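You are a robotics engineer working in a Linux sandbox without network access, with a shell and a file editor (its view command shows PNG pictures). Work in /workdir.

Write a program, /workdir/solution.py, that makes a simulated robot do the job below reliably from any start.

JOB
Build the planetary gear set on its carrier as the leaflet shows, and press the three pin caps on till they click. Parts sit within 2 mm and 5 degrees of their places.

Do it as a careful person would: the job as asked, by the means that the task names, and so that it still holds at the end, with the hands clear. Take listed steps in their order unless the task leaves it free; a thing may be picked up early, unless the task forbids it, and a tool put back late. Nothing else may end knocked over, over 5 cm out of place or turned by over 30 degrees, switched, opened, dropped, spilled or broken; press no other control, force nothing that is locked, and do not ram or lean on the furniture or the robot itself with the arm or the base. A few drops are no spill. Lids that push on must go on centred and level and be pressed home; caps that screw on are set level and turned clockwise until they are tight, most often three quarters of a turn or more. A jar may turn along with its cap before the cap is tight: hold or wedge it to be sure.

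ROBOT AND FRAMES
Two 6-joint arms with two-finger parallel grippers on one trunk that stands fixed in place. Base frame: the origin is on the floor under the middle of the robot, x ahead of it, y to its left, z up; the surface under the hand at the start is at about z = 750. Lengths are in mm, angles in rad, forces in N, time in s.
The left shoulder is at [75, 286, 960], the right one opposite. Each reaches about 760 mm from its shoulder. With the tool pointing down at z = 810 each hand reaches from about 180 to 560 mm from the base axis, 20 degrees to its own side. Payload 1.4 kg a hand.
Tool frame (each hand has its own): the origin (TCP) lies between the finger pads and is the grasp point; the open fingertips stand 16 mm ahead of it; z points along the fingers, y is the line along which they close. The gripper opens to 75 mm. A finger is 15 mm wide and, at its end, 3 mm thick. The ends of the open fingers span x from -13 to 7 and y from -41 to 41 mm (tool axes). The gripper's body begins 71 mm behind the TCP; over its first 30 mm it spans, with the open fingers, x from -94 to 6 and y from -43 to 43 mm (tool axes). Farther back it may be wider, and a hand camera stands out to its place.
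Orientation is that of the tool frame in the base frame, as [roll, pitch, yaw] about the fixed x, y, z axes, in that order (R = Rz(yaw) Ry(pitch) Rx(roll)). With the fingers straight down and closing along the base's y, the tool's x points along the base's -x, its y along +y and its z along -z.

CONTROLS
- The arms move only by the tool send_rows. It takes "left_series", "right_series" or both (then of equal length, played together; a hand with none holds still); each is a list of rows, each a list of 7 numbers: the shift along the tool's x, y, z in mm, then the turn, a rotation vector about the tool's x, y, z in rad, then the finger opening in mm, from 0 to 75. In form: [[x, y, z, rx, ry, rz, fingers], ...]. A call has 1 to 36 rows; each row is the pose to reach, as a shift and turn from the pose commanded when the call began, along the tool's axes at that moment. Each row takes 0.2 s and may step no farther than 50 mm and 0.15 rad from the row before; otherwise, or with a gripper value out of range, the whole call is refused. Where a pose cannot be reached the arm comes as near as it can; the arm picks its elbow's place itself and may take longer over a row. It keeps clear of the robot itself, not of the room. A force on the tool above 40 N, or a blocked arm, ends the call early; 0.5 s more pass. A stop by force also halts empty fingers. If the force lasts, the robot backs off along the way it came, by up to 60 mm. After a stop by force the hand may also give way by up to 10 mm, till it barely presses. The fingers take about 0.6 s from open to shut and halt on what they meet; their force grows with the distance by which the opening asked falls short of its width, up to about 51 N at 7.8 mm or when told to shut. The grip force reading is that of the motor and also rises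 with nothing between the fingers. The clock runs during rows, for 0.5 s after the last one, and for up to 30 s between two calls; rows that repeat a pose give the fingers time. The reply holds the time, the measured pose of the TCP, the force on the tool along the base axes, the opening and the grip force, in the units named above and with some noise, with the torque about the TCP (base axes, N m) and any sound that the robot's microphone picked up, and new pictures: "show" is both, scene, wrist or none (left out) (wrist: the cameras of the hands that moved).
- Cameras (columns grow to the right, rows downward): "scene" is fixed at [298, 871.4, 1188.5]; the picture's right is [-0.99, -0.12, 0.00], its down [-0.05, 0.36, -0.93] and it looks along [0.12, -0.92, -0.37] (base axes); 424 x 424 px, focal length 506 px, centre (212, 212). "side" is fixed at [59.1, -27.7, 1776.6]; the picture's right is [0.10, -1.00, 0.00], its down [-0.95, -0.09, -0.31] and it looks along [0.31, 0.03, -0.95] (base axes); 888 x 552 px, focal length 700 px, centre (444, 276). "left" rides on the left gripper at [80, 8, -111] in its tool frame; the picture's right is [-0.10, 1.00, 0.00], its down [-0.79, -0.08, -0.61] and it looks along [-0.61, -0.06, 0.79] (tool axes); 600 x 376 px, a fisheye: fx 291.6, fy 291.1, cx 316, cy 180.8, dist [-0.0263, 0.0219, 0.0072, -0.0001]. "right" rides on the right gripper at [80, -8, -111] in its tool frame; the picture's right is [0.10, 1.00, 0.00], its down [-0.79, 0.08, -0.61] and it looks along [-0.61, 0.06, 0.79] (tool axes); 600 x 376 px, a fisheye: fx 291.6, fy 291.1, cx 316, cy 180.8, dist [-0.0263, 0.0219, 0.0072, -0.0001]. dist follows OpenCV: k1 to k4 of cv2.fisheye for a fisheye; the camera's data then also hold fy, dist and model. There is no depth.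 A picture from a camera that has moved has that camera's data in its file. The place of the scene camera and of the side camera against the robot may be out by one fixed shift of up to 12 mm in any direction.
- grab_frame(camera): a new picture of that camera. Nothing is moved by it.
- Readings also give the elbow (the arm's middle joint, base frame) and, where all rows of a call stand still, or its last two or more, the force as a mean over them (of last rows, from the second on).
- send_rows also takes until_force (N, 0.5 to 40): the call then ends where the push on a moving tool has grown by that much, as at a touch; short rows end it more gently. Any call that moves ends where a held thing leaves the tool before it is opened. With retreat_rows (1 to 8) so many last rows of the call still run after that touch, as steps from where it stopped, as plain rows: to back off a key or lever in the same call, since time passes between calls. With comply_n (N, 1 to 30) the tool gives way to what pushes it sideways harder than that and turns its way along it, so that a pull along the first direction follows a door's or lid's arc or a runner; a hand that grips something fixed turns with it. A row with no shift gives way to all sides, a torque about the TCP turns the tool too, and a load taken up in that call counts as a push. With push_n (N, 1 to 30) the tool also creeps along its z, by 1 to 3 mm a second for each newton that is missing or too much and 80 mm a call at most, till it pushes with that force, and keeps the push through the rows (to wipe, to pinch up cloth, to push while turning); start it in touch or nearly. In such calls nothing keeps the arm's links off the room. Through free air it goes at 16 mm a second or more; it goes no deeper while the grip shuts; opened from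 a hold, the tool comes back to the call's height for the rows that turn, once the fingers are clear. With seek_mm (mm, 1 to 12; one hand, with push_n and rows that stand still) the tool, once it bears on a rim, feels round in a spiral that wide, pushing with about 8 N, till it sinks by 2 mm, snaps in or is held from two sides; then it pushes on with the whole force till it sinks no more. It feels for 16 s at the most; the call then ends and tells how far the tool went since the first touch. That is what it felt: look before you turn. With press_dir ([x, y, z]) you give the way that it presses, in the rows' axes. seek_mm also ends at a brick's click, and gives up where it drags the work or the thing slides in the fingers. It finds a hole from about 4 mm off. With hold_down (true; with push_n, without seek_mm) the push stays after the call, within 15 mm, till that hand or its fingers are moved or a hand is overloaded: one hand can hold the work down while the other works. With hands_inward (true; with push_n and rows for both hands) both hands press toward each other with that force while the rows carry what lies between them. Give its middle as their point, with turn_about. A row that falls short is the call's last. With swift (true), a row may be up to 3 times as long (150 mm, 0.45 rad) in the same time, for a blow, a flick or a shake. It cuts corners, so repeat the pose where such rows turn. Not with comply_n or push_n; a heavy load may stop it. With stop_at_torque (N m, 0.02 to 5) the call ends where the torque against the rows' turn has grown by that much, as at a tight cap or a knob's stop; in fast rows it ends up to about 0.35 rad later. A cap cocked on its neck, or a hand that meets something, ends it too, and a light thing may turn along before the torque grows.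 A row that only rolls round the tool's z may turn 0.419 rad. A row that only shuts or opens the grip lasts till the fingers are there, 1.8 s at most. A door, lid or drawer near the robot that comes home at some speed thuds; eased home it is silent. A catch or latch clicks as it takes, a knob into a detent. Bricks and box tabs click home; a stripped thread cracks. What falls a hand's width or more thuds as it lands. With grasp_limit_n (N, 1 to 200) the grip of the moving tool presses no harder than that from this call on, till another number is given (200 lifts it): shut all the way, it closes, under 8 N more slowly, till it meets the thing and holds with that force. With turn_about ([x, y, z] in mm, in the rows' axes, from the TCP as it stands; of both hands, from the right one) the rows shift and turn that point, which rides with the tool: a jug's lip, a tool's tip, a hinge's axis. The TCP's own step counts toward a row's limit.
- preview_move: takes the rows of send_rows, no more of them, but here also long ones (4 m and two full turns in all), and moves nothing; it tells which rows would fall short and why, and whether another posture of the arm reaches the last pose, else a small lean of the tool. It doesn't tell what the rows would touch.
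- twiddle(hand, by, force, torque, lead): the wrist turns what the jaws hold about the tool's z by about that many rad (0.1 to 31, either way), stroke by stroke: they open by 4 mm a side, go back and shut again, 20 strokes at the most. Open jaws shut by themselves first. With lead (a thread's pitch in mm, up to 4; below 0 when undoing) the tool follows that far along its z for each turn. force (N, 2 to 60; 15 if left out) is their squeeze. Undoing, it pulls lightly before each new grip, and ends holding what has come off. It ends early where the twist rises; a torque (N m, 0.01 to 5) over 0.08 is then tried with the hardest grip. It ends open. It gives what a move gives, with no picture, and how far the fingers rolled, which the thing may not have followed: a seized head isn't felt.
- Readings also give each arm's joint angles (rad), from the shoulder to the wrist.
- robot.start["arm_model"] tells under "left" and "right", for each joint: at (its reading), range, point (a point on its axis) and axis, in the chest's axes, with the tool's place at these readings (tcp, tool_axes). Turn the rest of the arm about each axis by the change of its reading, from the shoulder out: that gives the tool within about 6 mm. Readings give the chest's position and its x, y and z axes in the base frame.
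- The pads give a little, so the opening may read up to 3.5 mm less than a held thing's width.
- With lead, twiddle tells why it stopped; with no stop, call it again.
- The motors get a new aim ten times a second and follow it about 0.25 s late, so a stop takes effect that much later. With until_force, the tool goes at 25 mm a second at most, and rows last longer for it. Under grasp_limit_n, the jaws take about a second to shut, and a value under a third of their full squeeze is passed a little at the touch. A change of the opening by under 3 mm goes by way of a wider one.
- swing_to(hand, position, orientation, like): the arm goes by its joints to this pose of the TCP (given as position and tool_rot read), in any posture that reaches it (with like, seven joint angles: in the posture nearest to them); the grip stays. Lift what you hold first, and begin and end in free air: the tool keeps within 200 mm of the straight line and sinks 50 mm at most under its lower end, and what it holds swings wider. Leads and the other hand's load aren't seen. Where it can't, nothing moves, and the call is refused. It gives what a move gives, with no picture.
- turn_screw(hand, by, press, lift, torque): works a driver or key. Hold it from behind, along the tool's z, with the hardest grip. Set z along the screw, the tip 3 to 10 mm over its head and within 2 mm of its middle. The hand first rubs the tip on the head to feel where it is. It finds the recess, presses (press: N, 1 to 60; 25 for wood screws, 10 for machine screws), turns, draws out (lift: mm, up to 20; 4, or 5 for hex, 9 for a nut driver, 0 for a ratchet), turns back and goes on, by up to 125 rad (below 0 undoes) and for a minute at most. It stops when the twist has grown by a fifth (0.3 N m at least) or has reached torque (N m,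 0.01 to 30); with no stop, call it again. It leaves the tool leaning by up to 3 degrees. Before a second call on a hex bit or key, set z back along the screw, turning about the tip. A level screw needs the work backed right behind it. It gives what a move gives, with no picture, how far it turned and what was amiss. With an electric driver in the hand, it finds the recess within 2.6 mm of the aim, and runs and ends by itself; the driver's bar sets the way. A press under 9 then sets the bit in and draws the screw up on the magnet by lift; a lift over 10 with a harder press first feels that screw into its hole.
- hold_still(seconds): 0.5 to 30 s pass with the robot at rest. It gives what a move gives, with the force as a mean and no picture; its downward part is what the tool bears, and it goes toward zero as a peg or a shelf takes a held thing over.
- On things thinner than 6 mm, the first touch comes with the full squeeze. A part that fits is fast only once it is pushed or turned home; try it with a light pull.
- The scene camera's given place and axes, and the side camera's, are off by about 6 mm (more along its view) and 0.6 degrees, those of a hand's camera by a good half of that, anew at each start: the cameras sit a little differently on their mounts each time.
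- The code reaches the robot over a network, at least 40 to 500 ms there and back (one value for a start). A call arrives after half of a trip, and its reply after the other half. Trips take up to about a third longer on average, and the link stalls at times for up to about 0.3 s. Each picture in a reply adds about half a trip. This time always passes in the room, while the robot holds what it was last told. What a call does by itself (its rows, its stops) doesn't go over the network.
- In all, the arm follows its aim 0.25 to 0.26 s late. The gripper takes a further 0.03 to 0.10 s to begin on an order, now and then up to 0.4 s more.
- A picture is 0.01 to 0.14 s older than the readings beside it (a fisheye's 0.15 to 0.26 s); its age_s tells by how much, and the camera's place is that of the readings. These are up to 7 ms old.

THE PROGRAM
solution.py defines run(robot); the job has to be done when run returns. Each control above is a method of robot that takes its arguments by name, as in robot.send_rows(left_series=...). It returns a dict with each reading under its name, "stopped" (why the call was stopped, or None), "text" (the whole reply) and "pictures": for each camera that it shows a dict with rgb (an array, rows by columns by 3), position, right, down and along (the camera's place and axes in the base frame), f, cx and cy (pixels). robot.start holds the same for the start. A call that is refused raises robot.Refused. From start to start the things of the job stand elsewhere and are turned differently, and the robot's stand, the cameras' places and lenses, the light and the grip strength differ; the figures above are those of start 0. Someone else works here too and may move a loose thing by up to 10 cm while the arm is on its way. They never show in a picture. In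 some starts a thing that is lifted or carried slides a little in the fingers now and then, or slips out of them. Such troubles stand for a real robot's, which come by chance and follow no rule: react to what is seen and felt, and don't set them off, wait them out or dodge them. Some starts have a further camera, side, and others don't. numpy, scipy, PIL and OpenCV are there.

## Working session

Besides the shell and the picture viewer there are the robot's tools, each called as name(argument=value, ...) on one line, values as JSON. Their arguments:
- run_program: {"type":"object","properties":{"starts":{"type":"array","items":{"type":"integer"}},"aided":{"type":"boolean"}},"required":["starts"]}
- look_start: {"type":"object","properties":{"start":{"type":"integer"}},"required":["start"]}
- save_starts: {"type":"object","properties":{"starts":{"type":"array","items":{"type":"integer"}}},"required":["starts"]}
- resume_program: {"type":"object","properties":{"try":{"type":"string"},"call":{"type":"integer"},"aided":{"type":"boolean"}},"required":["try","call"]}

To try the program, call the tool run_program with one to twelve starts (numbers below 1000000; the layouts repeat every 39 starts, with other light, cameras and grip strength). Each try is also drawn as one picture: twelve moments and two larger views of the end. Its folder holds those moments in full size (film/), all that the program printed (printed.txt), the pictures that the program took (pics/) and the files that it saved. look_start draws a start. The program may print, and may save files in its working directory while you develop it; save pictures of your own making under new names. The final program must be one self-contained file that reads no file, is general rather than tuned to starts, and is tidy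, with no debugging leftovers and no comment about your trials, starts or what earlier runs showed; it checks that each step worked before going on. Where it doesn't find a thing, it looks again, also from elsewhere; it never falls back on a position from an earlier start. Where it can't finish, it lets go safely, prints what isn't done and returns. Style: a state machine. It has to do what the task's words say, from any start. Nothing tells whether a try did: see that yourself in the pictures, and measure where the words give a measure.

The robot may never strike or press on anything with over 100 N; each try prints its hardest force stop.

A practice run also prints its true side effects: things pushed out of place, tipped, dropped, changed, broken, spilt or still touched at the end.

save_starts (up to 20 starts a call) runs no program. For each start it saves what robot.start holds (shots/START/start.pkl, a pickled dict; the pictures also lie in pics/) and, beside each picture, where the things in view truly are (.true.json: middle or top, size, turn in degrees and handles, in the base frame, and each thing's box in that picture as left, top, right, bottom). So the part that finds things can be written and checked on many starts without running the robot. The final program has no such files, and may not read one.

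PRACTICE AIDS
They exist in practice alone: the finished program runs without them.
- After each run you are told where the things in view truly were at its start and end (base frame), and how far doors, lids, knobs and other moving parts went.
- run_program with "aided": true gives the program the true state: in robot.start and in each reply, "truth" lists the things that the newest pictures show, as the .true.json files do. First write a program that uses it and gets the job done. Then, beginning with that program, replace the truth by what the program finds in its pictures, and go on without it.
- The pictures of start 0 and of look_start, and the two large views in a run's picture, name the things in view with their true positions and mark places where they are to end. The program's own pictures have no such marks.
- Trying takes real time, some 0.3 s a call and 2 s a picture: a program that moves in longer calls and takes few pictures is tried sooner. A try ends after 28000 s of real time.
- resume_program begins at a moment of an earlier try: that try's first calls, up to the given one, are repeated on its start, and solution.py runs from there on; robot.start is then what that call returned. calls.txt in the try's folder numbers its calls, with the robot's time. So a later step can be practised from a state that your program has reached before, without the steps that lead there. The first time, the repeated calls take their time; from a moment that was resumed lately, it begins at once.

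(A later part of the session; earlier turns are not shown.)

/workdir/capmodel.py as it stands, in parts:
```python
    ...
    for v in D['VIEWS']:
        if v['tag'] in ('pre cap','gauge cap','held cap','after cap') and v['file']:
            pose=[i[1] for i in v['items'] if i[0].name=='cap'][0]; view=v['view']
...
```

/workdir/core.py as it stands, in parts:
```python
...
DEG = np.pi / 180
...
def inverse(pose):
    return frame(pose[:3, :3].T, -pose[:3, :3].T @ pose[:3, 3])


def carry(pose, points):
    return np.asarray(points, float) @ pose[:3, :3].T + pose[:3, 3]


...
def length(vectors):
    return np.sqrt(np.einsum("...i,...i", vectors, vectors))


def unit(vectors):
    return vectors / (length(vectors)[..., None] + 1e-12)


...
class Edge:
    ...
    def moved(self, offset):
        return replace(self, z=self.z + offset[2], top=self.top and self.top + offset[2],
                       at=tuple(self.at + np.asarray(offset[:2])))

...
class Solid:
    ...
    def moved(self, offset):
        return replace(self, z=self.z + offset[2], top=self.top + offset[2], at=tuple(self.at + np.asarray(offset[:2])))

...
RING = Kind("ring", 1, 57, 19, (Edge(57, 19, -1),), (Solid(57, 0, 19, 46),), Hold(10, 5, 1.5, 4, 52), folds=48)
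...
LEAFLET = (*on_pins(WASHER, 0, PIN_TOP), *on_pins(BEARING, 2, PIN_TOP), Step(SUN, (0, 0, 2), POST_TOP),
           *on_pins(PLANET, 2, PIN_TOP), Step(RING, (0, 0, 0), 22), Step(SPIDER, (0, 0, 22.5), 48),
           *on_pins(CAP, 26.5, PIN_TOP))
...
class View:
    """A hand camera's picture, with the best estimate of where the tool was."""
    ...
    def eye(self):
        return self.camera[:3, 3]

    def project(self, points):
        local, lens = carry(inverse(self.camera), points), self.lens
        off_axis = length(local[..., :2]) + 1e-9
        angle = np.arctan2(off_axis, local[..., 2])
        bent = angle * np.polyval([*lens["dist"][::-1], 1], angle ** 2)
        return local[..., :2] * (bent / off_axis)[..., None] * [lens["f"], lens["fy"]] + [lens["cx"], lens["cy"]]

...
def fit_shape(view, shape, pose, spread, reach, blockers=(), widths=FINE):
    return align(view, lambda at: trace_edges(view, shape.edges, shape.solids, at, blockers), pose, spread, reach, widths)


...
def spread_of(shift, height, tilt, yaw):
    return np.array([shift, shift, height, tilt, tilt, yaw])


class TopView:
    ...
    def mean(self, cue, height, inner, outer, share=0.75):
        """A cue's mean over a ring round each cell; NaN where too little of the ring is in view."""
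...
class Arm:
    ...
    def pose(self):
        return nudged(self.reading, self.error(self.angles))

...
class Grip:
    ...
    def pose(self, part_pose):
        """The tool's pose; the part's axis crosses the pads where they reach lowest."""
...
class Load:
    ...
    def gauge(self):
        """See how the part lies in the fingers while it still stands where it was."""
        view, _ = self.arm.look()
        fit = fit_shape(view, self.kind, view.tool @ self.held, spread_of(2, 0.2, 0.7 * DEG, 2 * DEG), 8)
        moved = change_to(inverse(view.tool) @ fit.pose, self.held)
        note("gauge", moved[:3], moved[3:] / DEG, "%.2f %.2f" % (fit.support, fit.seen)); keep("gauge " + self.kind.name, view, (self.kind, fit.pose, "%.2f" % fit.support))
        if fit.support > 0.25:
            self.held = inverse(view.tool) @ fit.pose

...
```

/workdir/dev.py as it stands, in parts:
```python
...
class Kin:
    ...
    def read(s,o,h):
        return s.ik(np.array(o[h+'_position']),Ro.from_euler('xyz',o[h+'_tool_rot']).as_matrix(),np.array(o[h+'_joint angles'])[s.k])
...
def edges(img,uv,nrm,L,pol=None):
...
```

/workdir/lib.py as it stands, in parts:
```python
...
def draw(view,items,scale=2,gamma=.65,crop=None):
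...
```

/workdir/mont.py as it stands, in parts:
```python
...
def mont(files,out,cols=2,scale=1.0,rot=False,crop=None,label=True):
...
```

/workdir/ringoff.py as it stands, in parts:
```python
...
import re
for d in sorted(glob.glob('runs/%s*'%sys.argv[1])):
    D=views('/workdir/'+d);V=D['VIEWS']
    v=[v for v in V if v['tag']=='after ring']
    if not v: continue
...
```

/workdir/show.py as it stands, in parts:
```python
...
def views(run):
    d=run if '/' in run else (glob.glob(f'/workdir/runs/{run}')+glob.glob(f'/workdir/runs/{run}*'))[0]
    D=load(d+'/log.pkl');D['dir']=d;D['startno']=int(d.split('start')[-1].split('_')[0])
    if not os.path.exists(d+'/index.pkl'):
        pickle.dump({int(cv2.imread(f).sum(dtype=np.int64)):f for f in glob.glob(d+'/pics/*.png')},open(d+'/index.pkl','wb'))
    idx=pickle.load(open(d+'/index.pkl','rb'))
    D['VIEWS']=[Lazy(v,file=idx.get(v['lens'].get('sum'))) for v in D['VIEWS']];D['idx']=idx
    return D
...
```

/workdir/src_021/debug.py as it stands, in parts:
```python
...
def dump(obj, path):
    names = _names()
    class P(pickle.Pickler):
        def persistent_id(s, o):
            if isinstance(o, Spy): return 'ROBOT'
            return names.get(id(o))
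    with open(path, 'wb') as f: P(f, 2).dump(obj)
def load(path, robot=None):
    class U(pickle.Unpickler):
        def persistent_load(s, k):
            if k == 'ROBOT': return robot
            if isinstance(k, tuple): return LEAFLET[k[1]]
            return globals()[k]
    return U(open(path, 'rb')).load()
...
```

```bash
cd /workdir && for f in runs/0{17,18}*/notes.txt; do awk '/ press /{n++} /heard: snap/{printf "%d ", n+1} /lowered/{n=0}' $f; done; echo; cat > pindata.py <<'EOF'
from show import *
out=[]
for d in sorted(glob.glob('runs/02[01]*')):
    V=views('/workdir/'+d)['VIEWS']
    notes=open(d+'/notes.txt').read().split('\n')
    steps=[(int(l.split()[0]),int(l.split()[3])) for l in notes if ' * STEP' in l]
    low=[(int(l.split()[0]),l) for l in notes if 'lowered to' in l]
    for i,v in enumerate(V):
        if v['tag'] in('held cap','held spider') and v['file'] and len(v['items'])>1:
            if 'start207' in d and v['n']>600: continue
            st=[s for n,s in steps if n<v['n']][-1]
            l=[l for n,l in low if n>=v['n']]
            out.append(dict(run=d[5:],step=st,lens=dict(v['lens'],rgb=cv2.imread(v['file'])[...,::-1].copy()),tool=v['tool'],mount=v['mount'],opening=v['opening'],items=v['items'],n=v['n'],low=l[0] if l else ''))
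print(len(out));dump(out,'pindata.pkl')
EOF
OMP_NUM_THREADS=1 timeout 550 python3 pindata.py; cat > pintest.py <<'EOF'
from lib import *
C=load('pindata.pkl')
ims=[]
for c in C:
    if c['step']<12: continue
    view=View(c['lens'],c['tool'],c['mount'],c['opening']);(k,hp,_),(shape,pose,s)=c['items']
    seat=LEAFLET[c['step']].seat;bl=[(hp,k.solids)]
    pin=replace(shape,edges=tuple(e for e in shape.edges if length(np.array(e.at)-seat[:2])<1 and e.radius<11.5))
    noring=replace(shape,edges=tuple(e for e in shape.edges if e.radius<50))
    f1=fit_shape(view,pin,pose,spread_of(2,.1,.05*DEG,.05*DEG),6,bl)
    f2=fit_shape(view,noring,pose,spread_of(3,1,.3*DEG,2*DEG),6,bl)
    loc=lambda f:(inverse(view.tool)[:3,:3]@(carry(f.pose,seat)-carry(pose,seat)))[:2].round(1)
    print(c['run'][-3:],c['n'],s,'pin',loc(f1),'%.2f %.2f'%(f1.support,f1.seen),'noring',loc(f2),'%.2f'%f2.support,c['low'].split('lowered')[-1][:32])
EOF
OMP_NUM_THREADS=1 timeout 550 python3 pintest.py
```

```text
2 3 2 4 3 4 5 6 4 4 5 7 5 4 3 3 5 5 5 
132
131 520 0.41 pin [0.4 0.1] 0.46 0.25 noring [0.1 0.1] 0.39  to 0.3 [0.42 0.81 0.34] [0.4 0.
131 523 0.43 pin [ 0.8 -0.1] 0.38 0.20 noring [0.1 0. ] 0.41  to 0.3 [0.42 0.81 0.34] [0.4 0.
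131 550 0.54 pin [-0.1 -0.1] 0.56 0.30 noring [-0.2 -0.1] 0.54  to 1.7 [-0.35  0.83  1.67] [ 1.
131 553 0.44 pin [-0.1 -0. ] 0.49 0.27 noring [-0.2 -0. ] 0.49  to 1.7 [-0.35  0.83  1.67] [ 1.
177 583 0.62 pin [-0.2  0.6] 0.59 0.23 noring [0.  0.4] 0.64  to 0.3 [0.05 0.46 0.27] [-1.7 -
177 586 0.65 pin [-0.1  0.6] 0.56 0.17 noring [-0.1  0.1] 0.63  to 0.3 [0.05 0.46 0.27] [-1.7 -
177 614 0.57 pin [ 0.1 -0.1] 0.58 0.29 noring [-0.1 -0.2] 0.58  to 1.1 [-1.2   0.16  1.13] [2.3
177 617 0.49 pin [0.1 0.1] 0.48 0.24 noring [0.1 0.1] 0.48  to 1.1 [-1.2   0.16  1.13] [2.3
177 643 0.51 pin [-0.8  0.1] 0.59 0.29 noring [-0.6  0.4] 0.56  to 2.0 [0.6  1.13 1.95] [1.5 0.
177 646 0.52 pin [-0.7 -0.2] 0.53 0.23 noring [-0.5  0. ] 0.60  to 2.0 [0.6  1.13 1.95] [1.5 0.
198 487 0.53 pin [-0.4 -0.5] 0.70 0.18 noring [-0.  -0.3] 0.59  to -2.6 [ 1.01  0.76 -2.53] [ 1
198 488 0.57 pin [-0.6 -0.3] 0.55 0.18 noring [-0.1 -0.1] 0.59  to -2.6 [ 1.01  0.76 -2.53] [ 1
198 505 0.54 pin [-0.5 -0.6] 0.67 0.17 noring [ 0.1 -0.2] 0.59  to -1.9 [-0.65  1.71 -1.91] [-4
198 506 0.58 pin [-0.5 -0.5] 0.53 0.19 noring [-0.  -0.1] 0.62  to -1.9 [-0.65  1.71 -1.91] [-4
198 525 0.62 pin [-0.5 -0.6] 0.66 0.13 noring [-0.  0.] 0.60  to -3.1 [ 5.27  1.85 -3.05] [ 3
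198 526 0.60 pin [-0.3 -0.7] 0.59 0.13 noring [-0. -0.] 0.62  to -3.1 [ 5.27  1.85 -3.05] [ 3
198 543 0.61 pin [-0.3 -0.4] 0.88 0.13 noring [-0. -0.] 0.60  to -4.6 [-3.57  0.77 -4.57] [-2
198 544 0.59 pin [-0.3 -0.7] 0.60 0.08 noring [-0. -0.] 0.62  to -4.6 [-3.57  0.77 -4.57] [-2
198 560 0.60 pin [-0.4 -1.1] 0.73 0.05 noring [ 0.1 -0. ] 0.62  to -6.2 [-0.29  0.79 -6.18] [-1
198 561 0.56 pin [-0.5 -0.9] 0.71 0.06 noring [ 0. -0.] 0.57  to -6.2 [-0.29  0.79 -6.18] [-1
198 623 0.48 pin [-0.1  0.1] 0.68 0.30 noring [-0.2  0.2] 0.70  to 1.0 [-1.02  0.13  1.03] [-0.
198 626 0.58 pin [-0.1 -0.1] 0.65 0.25 noring [-0.2  0. ] 0.69  to 1.0 [-1.02  0.13  1.03] [-0.
198 676 0.44 pin [-2.4 -1.4] 0.58 0.29 noring [-2.  -1.1] 0.49  to 9.7 [0.2  1.07 9.66] [ 1.4 -
198 679 0.46 pin [-2.9 -2.2] 0.52 0.20 noring [-2.4 -1.9] 0.61  to 9.7 [0.2  1.07 9.66] [ 1.4 -
198 687 0.45 pin [-2.8 -2.1] 0.66 0.29 noring [-2.2 -1.9] 0.58  to 10.3 [ 0.12  0.4  10.19] [-2
198 690 0.47 pin [-2.8 -2.3] 0.62 0.12 noring [-2.2 -2.1] 0.52  to 10.3 [ 0.12  0.4  10.19] [-2
198 697 0.44 pin [-2.8 -2.3] 0.54 0.28 noring [-2.4 -1.7] 0.51  to 9.5 [ 0.51 -2.17  9.73] [-1.
198 700 0.45 pin [-3.  -2.6] 0.64 0.10 noring [-2.4 -1.5] 0.55  to 9.5 [ 0.51 -2.17  9.73] [-1.
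198 708 0.39 pin [-2.8 -2.5] 0.56 0.29 noring [-2.6 -1.4] 0.39  to 9.4 [-4.33  1.36  9.49] [-1.
198 711 0.52 pin [-1.3  0.5] 0.36 0.09 noring [-1.  -0.4] 0.57  to 9.4 [-4.33  1.36  9.49] [-1.
198 718 0.47 pin [-2.9 -2.6] 0.50 0.16 noring [-2.3 -0.6] 0.48  to 9.4 [-1.54 -0.24  9.42] [-3.
198 721 0.50 pin [-2. -0.] 0.29 0.09 noring [-0.9 -0. ] 0.56  to 9.4 [-1.54 -0.24  9.42] [-3.
198 751 0.43 pin [-1.  -0.3] 0.56 0.30 noring [-1.1 -0.2] 0.61  to 1.6 [-0.93 -0.71  1.7 ] [ 2.
198 754 0.49 pin [-0.3 -0.1] 0.60 0.23 noring [-0.1 -0.2] 0.59  to 1.6 [-0.93 -0.71  1.7 ] [ 2.
198 780 0.49 pin [-0.9  1. ] 0.72 0.26 noring [-0.2  0.9] 0.62  to 1.8 [-0.41 -0.73  1.89] [-1.
198 783 0.52 pin [-0.7  0.2] 0.58 0.10 noring [-0.   0.2] 0.65  to 1.8 [-0.41 -0.73  1.89] [-1.
199 520 0.45 pin [-0.3 -0.8] 0.72 0.26 noring [ 0.2 -0.6] 0.59  to 0.7 [-0.95  0.13  0.77] [-3.
199 523 0.57 pin [-0.2 -0.3] 0.68 0.08 noring [ 0.1 -0.1] 0.57  to 0.7 [-0.95  0.13  0.77] [-3.
199 552 0.48 pin [-0.1  0.2] 0.31 0.11 noring [ 0.1 -0. ] 0.42  to -1.5 [-1.83  0.57 -1.53] [1.
199 555 0.52 pin [0.7 0.1] 0.42 0.08 noring [0.2 0. ] 0.45  to -1.5 [-1.83  0.57 -1.53] [1.
199 585 0.56 pin [-0.   0.1] 0.58 0.30 noring [-0.5  0.1] 0.63  to 1.3 [-0.43 -0.06  1.3 ] [2.6
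199 589 0.51 pin [-0.1 -0. ] 0.49 0.27 noring [-0.4  0.1] 0.55  to 1.3 [-0.43 -0.06  1.3 ] [2.6
205 576 0.50 pin [ 0.3 -0.6] 0.67 0.26 noring [ 0.3 -0.6] 0.46  to 1.2 [0.13 0.23 1.21] [1.7 0.
205 579 0.47 pin [ 0.6 -1.2] 0.70 0.09 noring [ 0.2 -0.7] 0.45  to 1.2 [0.13 0.23 1.21] [1.7 0.
205 630 0.53 pin [-0.2 -0.1] 0.64 0.30 noring [-0.3 -0.1] 0.62  to 0.7 [0.26 0.52 0.7 ] [ 0.6 -
205 633 0.50 pin [ 0.  -0.1] 0.57 0.27 noring [-0.2 -0.1] 0.59  to 0.7 [0.26 0.52 0.7 ] [ 0.6 -
205 659 0.60 pin [-0.6 -0.5] 0.57 0.27 noring [-0.1 -0.1] 0.55  to 1.1 [-1.37 -1.15  1.15] [ 0.
205 662 0.64 pin [-1.3 -1.1] 0.41 0.16 noring [-0.1 -0.1] 0.53  to 1.1 [-1.37 -1.15  1.15] [ 0.
207 549 0.60 pin [-0.6 -0.5] 0.59 0.07 noring [-0.1 -0.1] 0.55  to -1.4 [ 1.03  0.31 -1.51] [1.
207 553 0.53 pin [0. 0.] 0.00 0.00 noring [-0.1 -0.2] 0.48  to -1.4 [ 1.03  0.31 -1.51] [1.
209 525 0.55 pin [-0.4 -0.3] 0.50 0.26 noring [ 0.1 -0. ] 0.53  to 1.3 [-0.76  0.63  1.29] [0.2
209 528 0.56 pin [-0.6 -0.2] 0.37 0.16 noring [0.2 0. ] 0.54  to 1.3 [-0.76  0.63  1.29] [0.2
209 579 0.45 pin [-0.3  0. ] 0.48 0.29 noring [-0.4  0.1] 0.54  to 1.1 [-1.36  0.32  1.11] [1. 
209 582 0.49 pin [-0.  0.] 0.53 0.24 noring [0.1 0.1] 0.51  to 1.1 [-1.36  0.32  1.11] [1. 
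209 608 0.59 pin [-0.2  0.4] 0.50 0.26 noring [0.  0.3] 0.56  to 1.6 [-0.55 -0.25  1.53] [-1.
209 611 0.57 pin [-0.2  0.7] 0.21 0.12 noring [0.1 0.1] 0.53  to 1.6 [-0.55 -0.25  1.53] [-1.
220 638 0.51 pin [ 0.2 -0.3] 0.62 0.26 noring [-0.  -0.2] 0.51  to 0.2 [-0.12 -0.62  0.15] [0. 
220 641 0.47 pin [ 0.2 -0.2] 0.68 0.12 noring [ 0.1 -0. ] 0.45  to 0.2 [-0.12 -0.62  0.15] [0. 
220 668 0.43 pin [-0.4 -0.1] 0.57 0.30 noring [-0.4 -0.1] 0.51  to -0.3 [ 0.19  0.93 -0.34] [0.
220 671 0.43 pin [-0. -0.] 0.56 0.29 noring [ 0. -0.] 0.52  to -0.3 [ 0.19  0.93 -0.34] [0.
220 700 0.41 pin [-0.1  0.2] 0.53 0.30 noring [-0.6  0.2] 0.46  to -0.6 [-0.06  0.22 -0.63] [-0
220 703 0.40 pin [0.4 0.1] 0.51 0.24 noring [0.2 0.1] 0.38  to -0.6 [-0.06  0.22 -0.63] [-0
221 510 0.56 pin [ 0.  -0.2] 0.65 0.26 noring [ 0.2 -0.2] 0.59  to 1.1 [-0.02  0.76  1.  ] [-0.
221 513 0.56 pin [-0.  -0.1] 0.67 0.18 noring [ 0.2 -0.1] 0.64  to 1.1 [-0.02  0.76  1.  ] [-0.
221 539 0.55 pin [-0.3  0.1] 0.56 0.30 noring [-0.5  0. ] 0.58  to 0.3 [-0.75 -0.42  0.37] [ 0.
221 542 0.53 pin [-0.3 -0.1] 0.66 0.27 noring [-0.4 -0.1] 0.62  to 0.3 [-0.75 -0.42  0.37] [ 0.
221 593 0.57 pin [-0.5 -0.3] 0.66 0.28 noring [ 0.2 -0.1] 0.53  to 1.7 [0.6  0.34 1.75] [ 2.7 -
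221 596 0.62 pin [-0.1 -0.9] 0.48 0.09 noring [0.1 0. ] 0.55  to 1.7 [0.6  0.34 1.75] [ 2.7 -
224 673 0.59 pin [ 0.3 -0.2] 0.61 0.27 noring [ 0. -0.] 0.61  to 0.9 [ 0.13 -1.19  0.96] [-1.
224 676 0.55 pin [ 0.3 -0. ] 0.56 0.22 noring [ 0.1 -0. ] 0.53  to 0.9 [ 0.13 -1.19  0.96] [-1.
224 702 0.47 pin [-0.1 -0.1] 0.46 0.29 noring [-0.2 -0.1] 0.47  to -0.1 [ 0.13  0.29 -0.07] [1.
224 705 0.44 pin [-0.1 -0.4] 0.50 0.25 noring [-0. -0.] 0.58  to -0.1 [ 0.13  0.29 -0.07] [1.
224 731 0.47 pin [-0.1  0.1] 0.51 0.29 noring [-0.2  0. ] 0.55  to -0.1 [ 0.06  0.77 -0.11] [0.
224 734 0.45 pin [0.3 0. ] 0.43 0.27 noring [0.1 0. ] 0.53  to -0.1 [ 0.06  0.77 -0.11] [0.
225 638 0.42 pin [-0.6 -0.7] 0.86 0.09 noring [-0.1 -0.1] 0.54  to 1.0 [ 1.3  -0.13  0.96] [ 3.
225 641 0.52 pin [0. 0.] 0.00 0.00 noring [-0. -0.] 0.54  to 1.0 [ 1.3  -0.13  0.96] [ 3.
225 699 0.42 pin [-3.3  0.5] 0.48 0.29 noring [-3.   0.5] 0.54  to 1.5 [ 1.2  -1.32  1.47] [-0.
225 702 0.41 pin [2.2 0.8] 0.20 0.25 noring [-3.1  0.3] 0.55  to 1.5 [ 1.2  -1.32  1.47] [-0.
225 729 0.43 pin [ 0.2 -0. ] 0.61 0.26 noring [ 0. -0.] 0.54  to 0.0 [-0.69 -0.44  0.03] [ 1.
225 732 0.40 pin [ 0.3 -0.2] 0.57 0.12 noring [0.  0.1] 0.52  to 0.0 [-0.69 -0.44  0.03] [ 1.
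226 545 0.49 pin [ 0.  -0.5] 0.47 0.26 noring [ 0.  -0.1] 0.55  to 0.7 [0.57 0.16 0.76] [-1.5 -
226 548 0.52 pin [-0.1 -0.1] 0.60 0.19 noring [0.2 0. ] 0.56  to 0.7 [0.57 0.16 0.76] [-1.5 -
226 573 0.46 pin [-0.3 -0.1] 0.48 0.29 noring [-0.5 -0. ] 0.47  to -0.3 [ 0.12  0.24 -0.26] [-2
226 576 0.45 pin [-0.1 -0. ] 0.61 0.26 noring [-0.3 -0.1] 0.49  to -0.3 [ 0.12  0.24 -0.26] [-2
226 602 0.53 pin [-0.5 -0.3] 0.53 0.26 noring [ 0. -0.] 0.51  to 2.1 [-0.56  0.13  2.01] [-2.
226 605 0.55 pin [-0.5 -0.1] 0.62 0.05 noring [ 0. -0.] 0.50  to 2.1 [-0.56  0.13  2.01] [-2.
228 587 0.43 pin [-0.7 -0.2] 0.42 0.26 noring [-0.1 -0.2] 0.47  to 1.3 [-1.06 -0.79  1.38] [-3.
228 590 0.49 pin [-0.6 -0.7] 0.30 0.20 noring [ 0.  -0.1] 0.48  to 1.3 [-1.06 -0.79  1.38] [-3.
228 641 0.35 pin [-0.2 -0. ] 0.40 0.30 noring [-0.3 -0. ] 0.45  to 2.1 [-0.81  0.4   2.17] [-1.
228 645 0.37 pin [-0.  0.] 0.50 0.24 noring [-0.1  0. ] 0.47  to 2.1 [-0.81  0.4   2.17] [-1.
228 671 0.46 pin [-0.6  0.6] 0.36 0.26 noring [-0.2  0.5] 0.44  to 2.5 [-0.38  0.37  2.61] [ 1.
228 674 0.48 pin [-1.9  0.6] 0.33 0.09 noring [0.1 0. ] 0.45  to 2.5 [-0.38  0.37  2.61] [ 1.
232 532 0.60 pin [0. 0.] 0.60 0.28 noring [ 0.  -0.1] 0.55  to 0.6 [-0.59 -0.74  0.58] [-1.
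232 536 0.60 pin [0.2 0.2] 0.84 0.08 noring [ 0.1 -0.1] 0.60  to 0.6 [-0.59 -0.74  0.58] [-1.
232 568 0.64 pin [-0.3  0. ] 0.63 0.29 noring [-0.2 -0. ] 0.68  to 0.7 [-0.48  0.96  0.89] [-1.
232 571 0.55 pin [-0.3 -0.1] 0.50 0.26 noring [-0.4 -0. ] 0.60  to 0.7 [-0.48  0.96  0.89] [-1.
232 599 0.63 pin [-0.1  0. ] 0.46 0.29 noring [-0.1  0. ] 0.56  to 0.3 [-1.45 -0.92  0.29] [0.7
232 602 0.56 pin [-0.4  0.1] 0.38 0.27 noring [-0.1  0.1] 0.45  to 0.3 [-1.45 -0.92  0.29] [0.7
```

```bash
cd /workdir && cat > pintest2.py <<'EOF'
from show import *
import collections
R=collections.defaultdict(list)
for d in sorted(glob.glob('runs/021*'))[int(sys.argv[1])::2]:
    V=views('/workdir/'+d)['VIEWS']
    notes=open(d+'/notes.txt').read().split('\n')
    steps=[(int(l.split()[0]),int(l.split()[3])) for l in notes if ' * STEP' in l]
    for v in V:
        if v['tag'].startswith('held') and v['tag']!='held cap' and v['file'] and len(v['items'])>1:
            st=[s for n,s in steps if n<v['n']][-1];view=v['view']
            (k,hp,_),(shape,pose,s)=v['items'];seat=LEAFLET[st].seat;bl=[(hp,k.solids)]
            core=replace(shape,edges=tuple(e for e in shape.edges if e.radius<50))
            f=fit_shape(view,core,pose,spread_of(3,1,.3*DEG,2*DEG),6,bl)
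            dv=(inverse(view.tool)[:3,:3]@(carry(f.pose,seat)-carry(pose,seat)))[:2]
            R[k.name].append((length(dv),f.support,f.seen,float(s)))
            if length(dv)>.8: print(d[-3:],v['n'],k.name,dv.round(1),s,'%.2f %.2f'%(f.support,f.seen))
for k,r in R.items():
    r=np.array(r);print(k,len(r),'dev',np.percentile(r[:,0],[50,90,100]),'sup',np.percentile(r[:,1],[0,5,50]),'seen',np.percentile(r[:,2],[0,5,50]),'old',np.percentile(r[:,3],[0,5,50]))
EOF
export OMP_NUM_THREADS=1; (timeout 550 python3 pintest2.py 0 > /tmp/p0.txt &  timeout 550 python3 pintest2.py 1 > /tmp/p1.txt; wait); cat /tmp/p0.txt /tmp/p1.txt
```

```text
198 455 spider [-0.2  1.3] 0.42 0.34 0.26
198 459 spider [-0.2  1.3] 0.48 0.39 0.15
205 269 bearing [1.1 0.2] 0.60 0.55 0.64
205 272 bearing [1.2 0.3] 0.61 0.61 0.53
205 419 planet [ 0.9 -0.1] 0.64 0.55 0.16
205 421 planet [ 1.2 -0. ] 0.60 0.60 0.14
205 436 planet [1.2 0.2] 0.72 0.64 0.14
209 430 planet [1.1 0. ] 0.62 0.49 0.14
221 234 bearing [1.4 0.1] 0.60 0.55 0.44
221 244 bearing [0.8 0.1] 0.66 0.60 0.54
221 247 bearing [1.3 0.1] 0.64 0.63 0.33
221 379 planet [1.1 0. ] 0.62 0.54 0.18
225 308 bearing [1.  0.1] 0.60 0.58 0.50
225 311 bearing [1.1 0.2] 0.64 0.65 0.38
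225 606 spider [-1.   0.9] 0.35 0.38 0.26
225 608 spider [-0.9  1.9] 0.37 0.38 0.22
228 534 spider [ 0.2 -0.8] 0.33 0.28 0.25
washer 36 dev [0.13 0.33 0.7 ] sup [0.41 0.43 0.57] seen [0.22 0.26 0.78] old [0.52 0.56 0.69]
bearing 38 dev [0.14 1.09 1.36] sup [0.36 0.45 0.59] seen [0.26 0.33 0.71] old [0.49 0.52 0.64]
sun 12 dev [0.24 0.31 0.44] sup [0.42 0.42 0.5 ] seen [0.4  0.4  0.45] old [0.45 0.47 0.56]
planet 40 dev [0.29 0.97 1.26] sup [0.3  0.37 0.53] seen [0.13 0.14 0.37] old [0.39 0.49 0.6 ]
ring 12 dev [0.21 0.28 0.31] sup [0.36 0.37 0.51] seen [0.35 0.35 0.38] old [0.36 0.37 0.51]
spider 12 dev [0.64 1.38 2.08] sup [0.28 0.28 0.34] seen [0.15 0.19 0.25] old [0.33 0.34 0.41]
199 231 bearing [0.9 0.1] 0.69 0.52 0.23
199 385 planet [1.1 0. ] 0.53 0.63 0.21
199 420 planet [ 0.8 -0.2] 0.58 0.39 0.20
199 423 planet [0.9 0. ] 0.74 0.59 0.14
199 490 spider [-0.5  0.6] 0.38 0.38 0.25
199 492 spider [0.  1.4] 0.46 0.35 0.19
207 254 bearing [0.9 0.1] 0.64 0.63 0.53
207 257 bearing [0.9 0. ] 0.62 0.75 0.31
207 394 planet [1.3 0.1] 0.69 0.75 0.14
207 410 planet [1.1 0.1] 0.65 0.63 0.14
207 522 spider [-0.6 -1. ] 0.36 0.29 0.26
220 539 planet [0.7 1.2] 0.51 0.53 0.13
220 542 planet [0.8 0.7] 0.53 0.46 0.17
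220 608 spider [ 1.1 -0.7] 0.33 0.36 0.26
224 640 spider [1.3 0.2] 0.44 0.28 0.18
224 643 spider [-1.7 -1. ] 0.60 0.28 0.03
226 223 bearing [1.  0.2] 0.61 0.55 0.53
226 495 spider [ 0.9 -0. ] 0.40 0.33 0.22
232 249 bearing [ 0.9 -0. ] 0.65 0.52 0.28
232 506 spider [-2.4  0. ] 0.51 0.26 0.13
washer 40 dev [0.12 0.38 0.72] sup [0.31 0.4  0.58] seen [0.25 0.27 0.83] old [0.44 0.55 0.66]
bearing 38 dev [0.18 0.88 1.01] sup [0.33 0.4  0.54] seen [0.23 0.31 0.71] old [0.31 0.44 0.61]
sun 12 dev [0.12 0.4  0.47] sup [0.42 0.42 0.51] seen [0.4  0.4  0.42] old [0.51 0.53 0.6 ]
planet 38 dev [0.22 1.12 1.45] sup [0.37 0.39 0.51] seen [0.13 0.13 0.43] old [0.38 0.47 0.57]
ring 12 dev [0.15 0.26 0.32] sup [0.34 0.35 0.49] seen [0.36 0.36 0.39] old [0.4  0.4  0.47]
spider 12 dev [1.03 1.91 2.42] sup [0.26 0.27 0.31] seen [0.03 0.08 0.25] old [0.33 0.33 0.4 ]
```

```bash
cd /workdir && cat > ringoff2.py <<'EOF'
from show import *
for d in sorted(glob.glob('runs/%s*'%sys.argv[1])):
    D=views('/workdir/'+d);V=D['VIEWS'];row=[]
    for v in V:
        if v['tag'] in ('after ring','after spider','after cap') and v['file']:
            view=v['view'];shape,base=v['items'][0][:2];k,p=v['items'][1][:2]
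            inner=replace(shape,edges=tuple(e for e in shape.edges if e.radius<50))
            b=fit_shape(view,inner,base,spread_of(3,1,.3*DEG,2*DEG),6,[(p,k.solids)])
            f=fit_shape(view,RING,b.pose,spread_of(3,.2,.2*DEG,1*DEG),7,[(b.pose,shape.solids),(p,k.solids)])
            row.append('%s %s %.2f/%.2f'%(k.name[0],(f.pose[:2,3]-b.pose[:2,3]).round(1),b.support,f.support))
    print(d[-3:],*row,sep=' | ')
EOF
OMP_NUM_THREADS=1 timeout 500 python3 ringoff2.py 021; ls runs/021_start198; awk '$1>600' runs/021_start207/notes.txt | grep " carrier " | awk '{print $(NF-1)}' | sort -n | tr '\n' ' '
```

```text
198 | r [-1.5  0.7] 0.47/0.61 | s [-0.8  1.1] 0.58/0.77 | c [-0.8  0.5] 0.61/0.66 | c [-0.6  0.6] 0.47/0.64 | c [-0.1  0.4] 0.49/0.63
199 | r [-0.7  1.2] 0.41/0.49 | s [-0.5  1. ] 0.58/0.75 | c [-0.1 -0. ] 0.57/0.68 | c [0.2 0.3] 0.48/0.63 | c [-0.7  1. ] 0.57/0.62
205 | r [0.3 0.9] 0.43/0.60 | s [0.7 0.7] 0.59/0.71 | c [0.1 0.6] 0.48/0.74 | c [0.4 0.4] 0.51/0.63 | c [0.  0.1] 0.54/0.98
207 | r [-0.5  0.5] 0.48/0.54 | s [-0.4 -0. ] 0.51/0.73
209 | r [-0.5  0.8] 0.42/0.53 | s [-0.2  0. ] 0.55/0.71 | c [0.  0.1] 0.52/0.82 | c [-0.6  0.5] 0.47/0.47 | c [-0.2  0.1] 0.55/0.84
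220 | r [0.8 1.7] 0.41/0.57 | s [0.2 0.2] 0.50/0.54 | c [-0.   0.1] 0.41/0.55 | c [-0.1  0.5] 0.40/0.54 | c [-0.1  1. ] 0.42/0.63
221 | r [-0.4  0.3] 0.41/0.54 | s [0.1 0.2] 0.60/0.72 | c [-0.1  0. ] 0.60/0.61 | c [-0.6  0.3] 0.54/0.67 | c [0.1 0. ] 0.56/0.79
224 | r [0.9 0.2] 0.32/0.66 | s [0.1 0.8] 0.48/0.80 | s [0.1 1. ] 0.36/0.70 | c [0.1 0.2] 0.54/0.80 | c [-0.2  0.4] 0.47/0.61 | c [-0.1  1.1] 0.55/0.53
225 | r [-2.3  0.6] 0.48/0.53 | s [-1.6  0.6] 0.66/0.68 | c [-0.5  0.2] 0.52/0.62 | c [-2.7  1.6] 0.50/0.79 | c [-2.2  1.7] 0.50/0.58
226 | r [-0.2  0.8] 0.42/0.59 | s [0.1 0.3] 0.52/0.73 | c [0.  0.2] 0.52/0.58 | c [-0.4  0.7] 0.52/0.59 | c [-0.   0.2] 0.51/0.89
228 | r [-0.6  1.2] 0.37/0.60 | s [-0.5  0.8] 0.45/0.68 | c [-0.1  0.1] 0.43/0.52 | c [-1.3  0.8] 0.38/0.47 | c [-0.1  0. ] 0.37/0.77
232 | r [0.  0.1] 0.47/0.60 | s [0.5 0.4] 0.59/0.85 | c [0.1 0.1] 0.55/0.88 | c [-0.1  0.3] 0.57/0.63 | c [-0.1  0.2] 0.54/0.67
calls.txt
ck_103.pkl
ck_118.pkl
ck_137.pkl
ck_153.pkl
ck_171.pkl
ck_185.pkl
ck_204.pkl
ck_218.pkl
ck_236.pkl
ck_250.pkl
ck_269.pkl
ck_284.pkl
ck_299.pkl
ck_313.pkl
ck_335.pkl
ck_349.pkl
ck_374.pkl
ck_388.pkl
ck_409.pkl
ck_424.pkl
ck_440.pkl
ck_453.pkl
ck_472.pkl
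ck_485.pkl
ck_587.pkl
ck_600.pkl
ck_601.pkl
ck_606.pkl
ck_621.pkl
ck_638.pkl
ck_661.pkl
ck_674.pkl
ck_69.pkl
ck_736.pkl
ck_749.pkl
ck_766.pkl
ck_778.pkl
ck_796.pkl
ck_83.pkl
film
film.png
index.pkl
log.pkl
notes.txt
pics
printed.txt
solution.py
0.02 0.02 0.02 0.02 0.02 0.02 0.02 0.02 0.03 0.03 0.03 0.03 0.03 0.03 0.03 0.03 0.03 0.03 0.03 0.03 0.03 0.03 0.03 0.03 0.03 0.03 0.03 0.03 0.03 0.03 0.03 0.03 0.04 0.04 0.04 0.04 0.04 0.04 0.04 0.04 0.04 0.04 0.04 0.04 0.04 0.04 0.04 0.04 0.04 0.04 0.05 0.05 0.05 0.05 0.05 0.05 0.05 0.05 0.05 0.05 0.05 0.05 0.05 0.06 0.06 0.06 0.06 0.06 0.06 0.09 
```

```bash
cd /workdir && cat > ringoff2.py <<'EOF'
from show import *
for d in sorted(glob.glob('runs/%s*'%sys.argv[1])):
    D=views('/workdir/'+d);V=D['VIEWS'];row=[]
    for v in V:
        if v['tag'] in ('after ring','after spider','after cap') and v['file']:
            view=v['view'];shape,base=v['items'][0][:2];k,p=v['items'][1][:2]
            inner=replace(shape,edges=tuple(e for e in shape.edges if e.radius<50))
            f=fit_shape(view,RING,base,spread_of(4,3,1*DEG,1*DEG),7,[(base,shape.solids),(p,k.solids)])
            b=fit_shape(view,inner,f.pose,spread_of(3,.02,.01*DEG,2*DEG),6,[(p,k.solids)])
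            row.append('%s %s %.2f/%.2f z%.1f t%.1f'%(k.name[0],(f.pose[:2,3]-b.pose[:2,3]).round(1),b.support,f.support,f.pose[2,3]-base[2,3],length(f.pose[:3,2]-base[:3,2])/DEG))
    print(d[-3:],*row,sep=' | ')
EOF
OMP_NUM_THREADS=1 timeout 500 python3 ringoff2.py 021; cat runs/021_start225/printed.txt | tail -30 | cut -c1-200
```

```text
198 | r [-2.   1.5] 0.43/0.84 z-2.1 t1.4 | s [-1.   1.4] 0.60/0.80 z-0.3 t0.4 | c [-1.   0.9] 0.56/0.80 z-0.9 t0.5 | c [-1.8  1.8] 0.38/0.68 z-0.7 t1.4 | c [-1.2  0.3] 0.49/0.92 z-0.7 t1.4
199 | r [-0.8  1.4] 0.37/0.87 z-2.0 t1.5 | s [-0.7  1.2] 0.55/0.84 z-0.1 t0.2 | c [-0.5  1.5] 0.55/0.90 z-1.3 t1.4 | c [-0.2  0.7] 0.41/0.81 z-0.4 t0.4 | c [-1.2  0.8] 0.56/0.80 z-0.9 t0.8
205 | r [-0.2  1.3] 0.39/0.81 z-1.3 t1.0 | s [0.4 0.9] 0.45/0.83 z-0.2 t0.6 | c [0.5 1.3] 0.50/0.91 z-0.3 t1.2 | c [-0.5  1.2] 0.52/0.74 z-1.5 t1.0 | c [0.  0.1] 0.52/0.98 z-0.0 t0.1
207 | r [-1.3  0.7] 0.39/0.84 z-1.9 t1.1 | s [-0.9 -0. ] 0.54/0.79 z-0.3 t0.4
209 | r [-0.7  0.8] 0.33/0.84 z-1.5 t1.1 | s [-0.8  0.2] 0.49/0.82 z-0.3 t0.7 | c [-0.5  0.5] 0.52/0.83 z-0.4 t0.8 | c [-1.8  0.6] 0.46/0.79 z-1.4 t1.7 | c [-0.8 -0.2] 0.46/0.90 z-0.3 t1.0
220 | r [0.3 1.8] 0.39/0.72 z-1.3 t0.8 | s [0.5 1.6] 0.44/0.80 z-1.0 t1.2 | c [-0.1  1. ] 0.41/0.71 z-1.2 t0.8 | c [-0.5  0.9] 0.38/0.76 z-0.8 t0.7 | c [0.1 1.3] 0.43/0.92 z-0.7 t0.2
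221 | r [-0.5  0.7] 0.37/0.78 z-1.8 t0.9 | s [-0.2  0.4] 0.56/0.71 z-0.5 t0.4 | c [0.4 1.2] 0.52/0.86 z-0.6 t1.3 | c [-0.7  1.4] 0.54/0.82 z-2.0 t1.3 | c [-0.1  0.2] 0.53/0.91 z-0.3 t0.3
224 | r [0.8 0.2] 0.33/0.78 z-0.5 t0.3 | s [0.1 1. ] 0.43/0.80 z0.1 t0.2 | s [0.3 1.2] 0.34/0.70 z-0.2 t0.3 | c [-0.   0.2] 0.49/0.83 z-0.3 t0.1 | c [-0.4  1.5] 0.54/0.71 z-1.4 t1.2 | c [0.2 0.9] 0.53/0.96 z-1.3 t0.3
225 | r [-2.7  1. ] 0.44/0.84 z-1.7 t1.3 | s [-1.9  1.4] 0.64/0.86 z-0.8 t0.9 | c [-1.3  1.3] 0.57/0.84 z-0.8 t1.3 | c [-2.7  1.7] 0.56/0.87 z0.1 t0.2 | c [-2.3  1. ] 0.49/0.92 z-1.3 t0.5
226 | r [-0.3  1.5] 0.41/0.87 z-1.7 t1.2 | s [-0.   0.8] 0.57/0.79 z-0.4 t0.6 | c [0.5 1.2] 0.44/0.84 z-0.9 t0.9 | c [-0.9  1.4] 0.48/0.85 z-1.3 t1.2 | c [-0.3  0.3] 0.53/0.94 z-0.1 t0.4
228 | r [-1.   1.4] 0.29/0.74 z-1.1 t1.4 | s [-1.   0.6] 0.42/0.73 z-0.4 t0.6 | c [-0.2  1.1] 0.45/0.77 z-0.7 t1.0 | c [-1.7  1.5] 0.44/0.79 z-0.7 t1.5 | c [-0.7  0.3] 0.39/0.94 z-0.1 t0.7
232 | r [-0.2  0.6] 0.44/0.81 z-1.2 t1.0 | s [0.7 0.4] 0.54/0.87 z-0.0 t0.5 | c [0.2 0.4] 0.54/0.94 z-0.2 t0.4 | c [-0.8  0.4] 0.55/0.77 z-1.2 t0.8 | c [ 0.2 -0.3] 0.44/0.83 z-0.8 t0.5
Setback: the sun is no longer there
Setback: the cap is no longer there
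left to do 0 real 2477
```

```bash
cd /workdir && cat > rv.py <<'EOF'
from show import *
ims=[]
for r in ('021_start232','021_start198'):
    V=views('/workdir/runs/'+r)['VIEWS']
    v=[v for v in V if v['tag']=='after ring'][0];view=v['view'];shape,base=v['items'][0][:2]
    inner=replace(shape,edges=tuple(e for e in shape.edges if e.radius<50))
    b=fit_shape(view,inner,base,spread_of(3,1,.3*DEG,2*DEG),6,[(base,RING.solids)])
    u=view.project(base[:3,3]).astype(int)
    ims.append(draw(view,[(shape,b.pose),(RING,b.pose)],4,crop=(u[0]-110,max(0,u[1]-75),u[0]+110,u[1]+135)))
mont(ims,'v/a.png',cols=2)
EOF
OMP_NUM_THREADS=1 timeout 500 python3 rv.py
```

```text
(no output)
```

View /workdir/v/a.png

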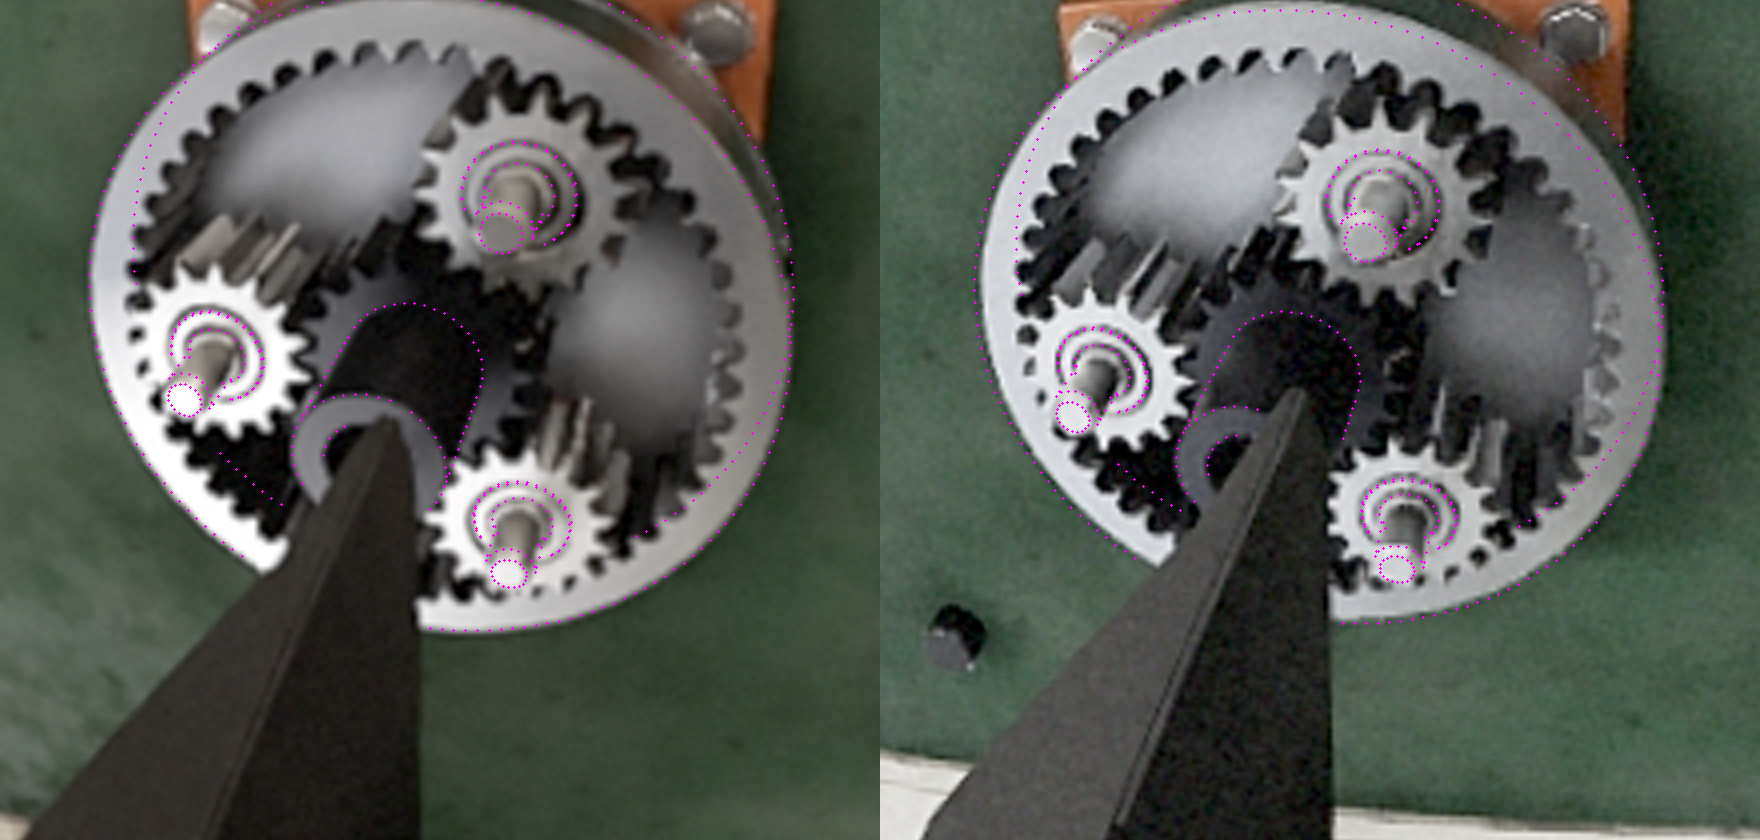

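```bash
cd /workdir && cat > ringoff2.py <<'EOF'
from show import *
A=[]
for d in sorted(glob.glob('runs/%s*'%sys.argv[1])):
    D=views('/workdir/'+d);V=D['VIEWS'];row=[];offs=[]
    for v in V:
        if v['tag'] in ('after ring','after spider','after cap') and v['file']:
            view=v['view'];shape,base=v['items'][0][:2];k,p=v['items'][1][:2]
            solids=shape.solids+tuple(s.moved((inverse(base)@p)[:3,3]) for s in k.solids)
            inner=replace(shape,edges=tuple(e for e in shape.edges if e.radius<50),solids=solids);ring=replace(RING,solids=solids)
            off=np.zeros(3);pose=base
            for _ in range(3):
                whole=replace(inner,edges=inner.edges+(RING.edges[0].moved(off),))
                w=fit_shape(view,whole,pose,spread_of(4,3,1*DEG,1.5*DEG),2);pose=w.pose
                f,b=(fit_shape(view,s,pose,spread_of(3,.02,.01*DEG,2*DEG),7) for s in (ring,inner))
                off=(inverse(b.pose)@f.pose)[:3,3];pose=b.pose
            o=f.pose[:2,3]-b.pose[:2,3];offs.append((o,unit(view.eye[:2]-pose[:2,3]),k.name))
            row.append('%s %s %.2f/%.2f'%(k.name[0],o.round(1),b.support,f.support))
    print(d[-3:],*row,sep=' | ')
    m=np.mean([o[0] for o in offs],0)
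    A+=[(*(o-m),(o-m)@e) for o,e,k in offs]
A=np.array(A);print(A.std(0),A.mean(0))
EOF
OMP_NUM_THREADS=1 timeout 500 python3 ringoff2.py 021
```

```text
198 | r [-0.7  1.3] 0.45/0.64 | s [-0.8  1. ] 0.63/0.81 | c [-0.9  0.5] 0.58/0.71 | c [-1.   0.7] 0.47/0.63 | c [-0.5  0.1] 0.49/0.84
199 | r [-0.2  0.9] 0.45/0.61 | s [-0.6  1.1] 0.56/0.84 | c [-0.2  0.2] 0.55/0.65 | c [-0.2  0.3] 0.44/0.79 | c [-1.   0.7] 0.57/0.89
205 | r [0.1 0.8] 0.45/0.62 | s [0.2 0.6] 0.49/0.82 | c [0.2 0.7] 0.45/0.74 | c [0.3 0.6] 0.51/0.60 | c [-0.   0.1] 0.50/0.98
207 | r [-0.9  0.3] 0.48/0.60 | s [-0.7 -0.1] 0.53/0.75
209 | r [-0.2  0.4] 0.38/0.61 | s [-0.4  0.2] 0.54/0.74 | c [0.  0.1] 0.52/0.69 | c [-0.5  0.2] 0.46/0.55 | c [-0.2  0.1] 0.50/0.79
220 | r [0.7 1.6] 0.41/0.67 | s [0.7 0.9] 0.45/0.69 | c [-0.   0.2] 0.40/0.57 | c [-0.2  0.5] 0.39/0.57 | c [0.  0.3] 0.44/0.85
221 | r [-0.4  0.2] 0.45/0.65 | s [0.  0.1] 0.59/0.68 | c [0.2 0.6] 0.56/0.81 | c [-0.5  0.2] 0.56/0.69 | c [0. 0.] 0.53/0.91
224 | r [0.8 0.3] 0.38/0.71 | s [-0.1  0.8] 0.46/0.82 | s [0.2 0.6] 0.39/0.69 | c [0.  0.3] 0.51/0.85 | c [0.3 1.3] 0.53/0.53 | c [0.3 0.9] 0.54/0.73
225 | r [-1.5  0.4] 0.45/0.52 | s [-1.6  0.9] 0.63/0.73 | c [-0.7  0.3] 0.57/0.64 | c [-2.8  1.7] 0.55/0.82 | c [-2.1  1.6] 0.45/0.88
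226 | r [-0.3  0.9] 0.45/0.56 | s [0.  0.3] 0.55/0.75 | c [0.4 0.5] 0.51/0.77 | c [-0.2  0.8] 0.50/0.62 | c [-0.1  0.2] 0.51/0.91
228 | r [-0.8  1.4] 0.35/0.55 | s [-0.7  0.7] 0.43/0.72 | c [-0.1  0.3] 0.44/0.60 | c [-1.3  1.1] 0.40/0.53 | c [-0.2  0. ] 0.37/0.79
232 | r [-0.1  0.4] 0.46/0.77 | s [0.5 0.3] 0.62/0.81 | c [0.1 0.3] 0.53/0.93 | c [-0.1  0.4] 0.56/0.61 | c [ 0.1 -0.3] 0.47/0.81
[0.34 0.36 0.38] [-0.   -0.    0.02]
```

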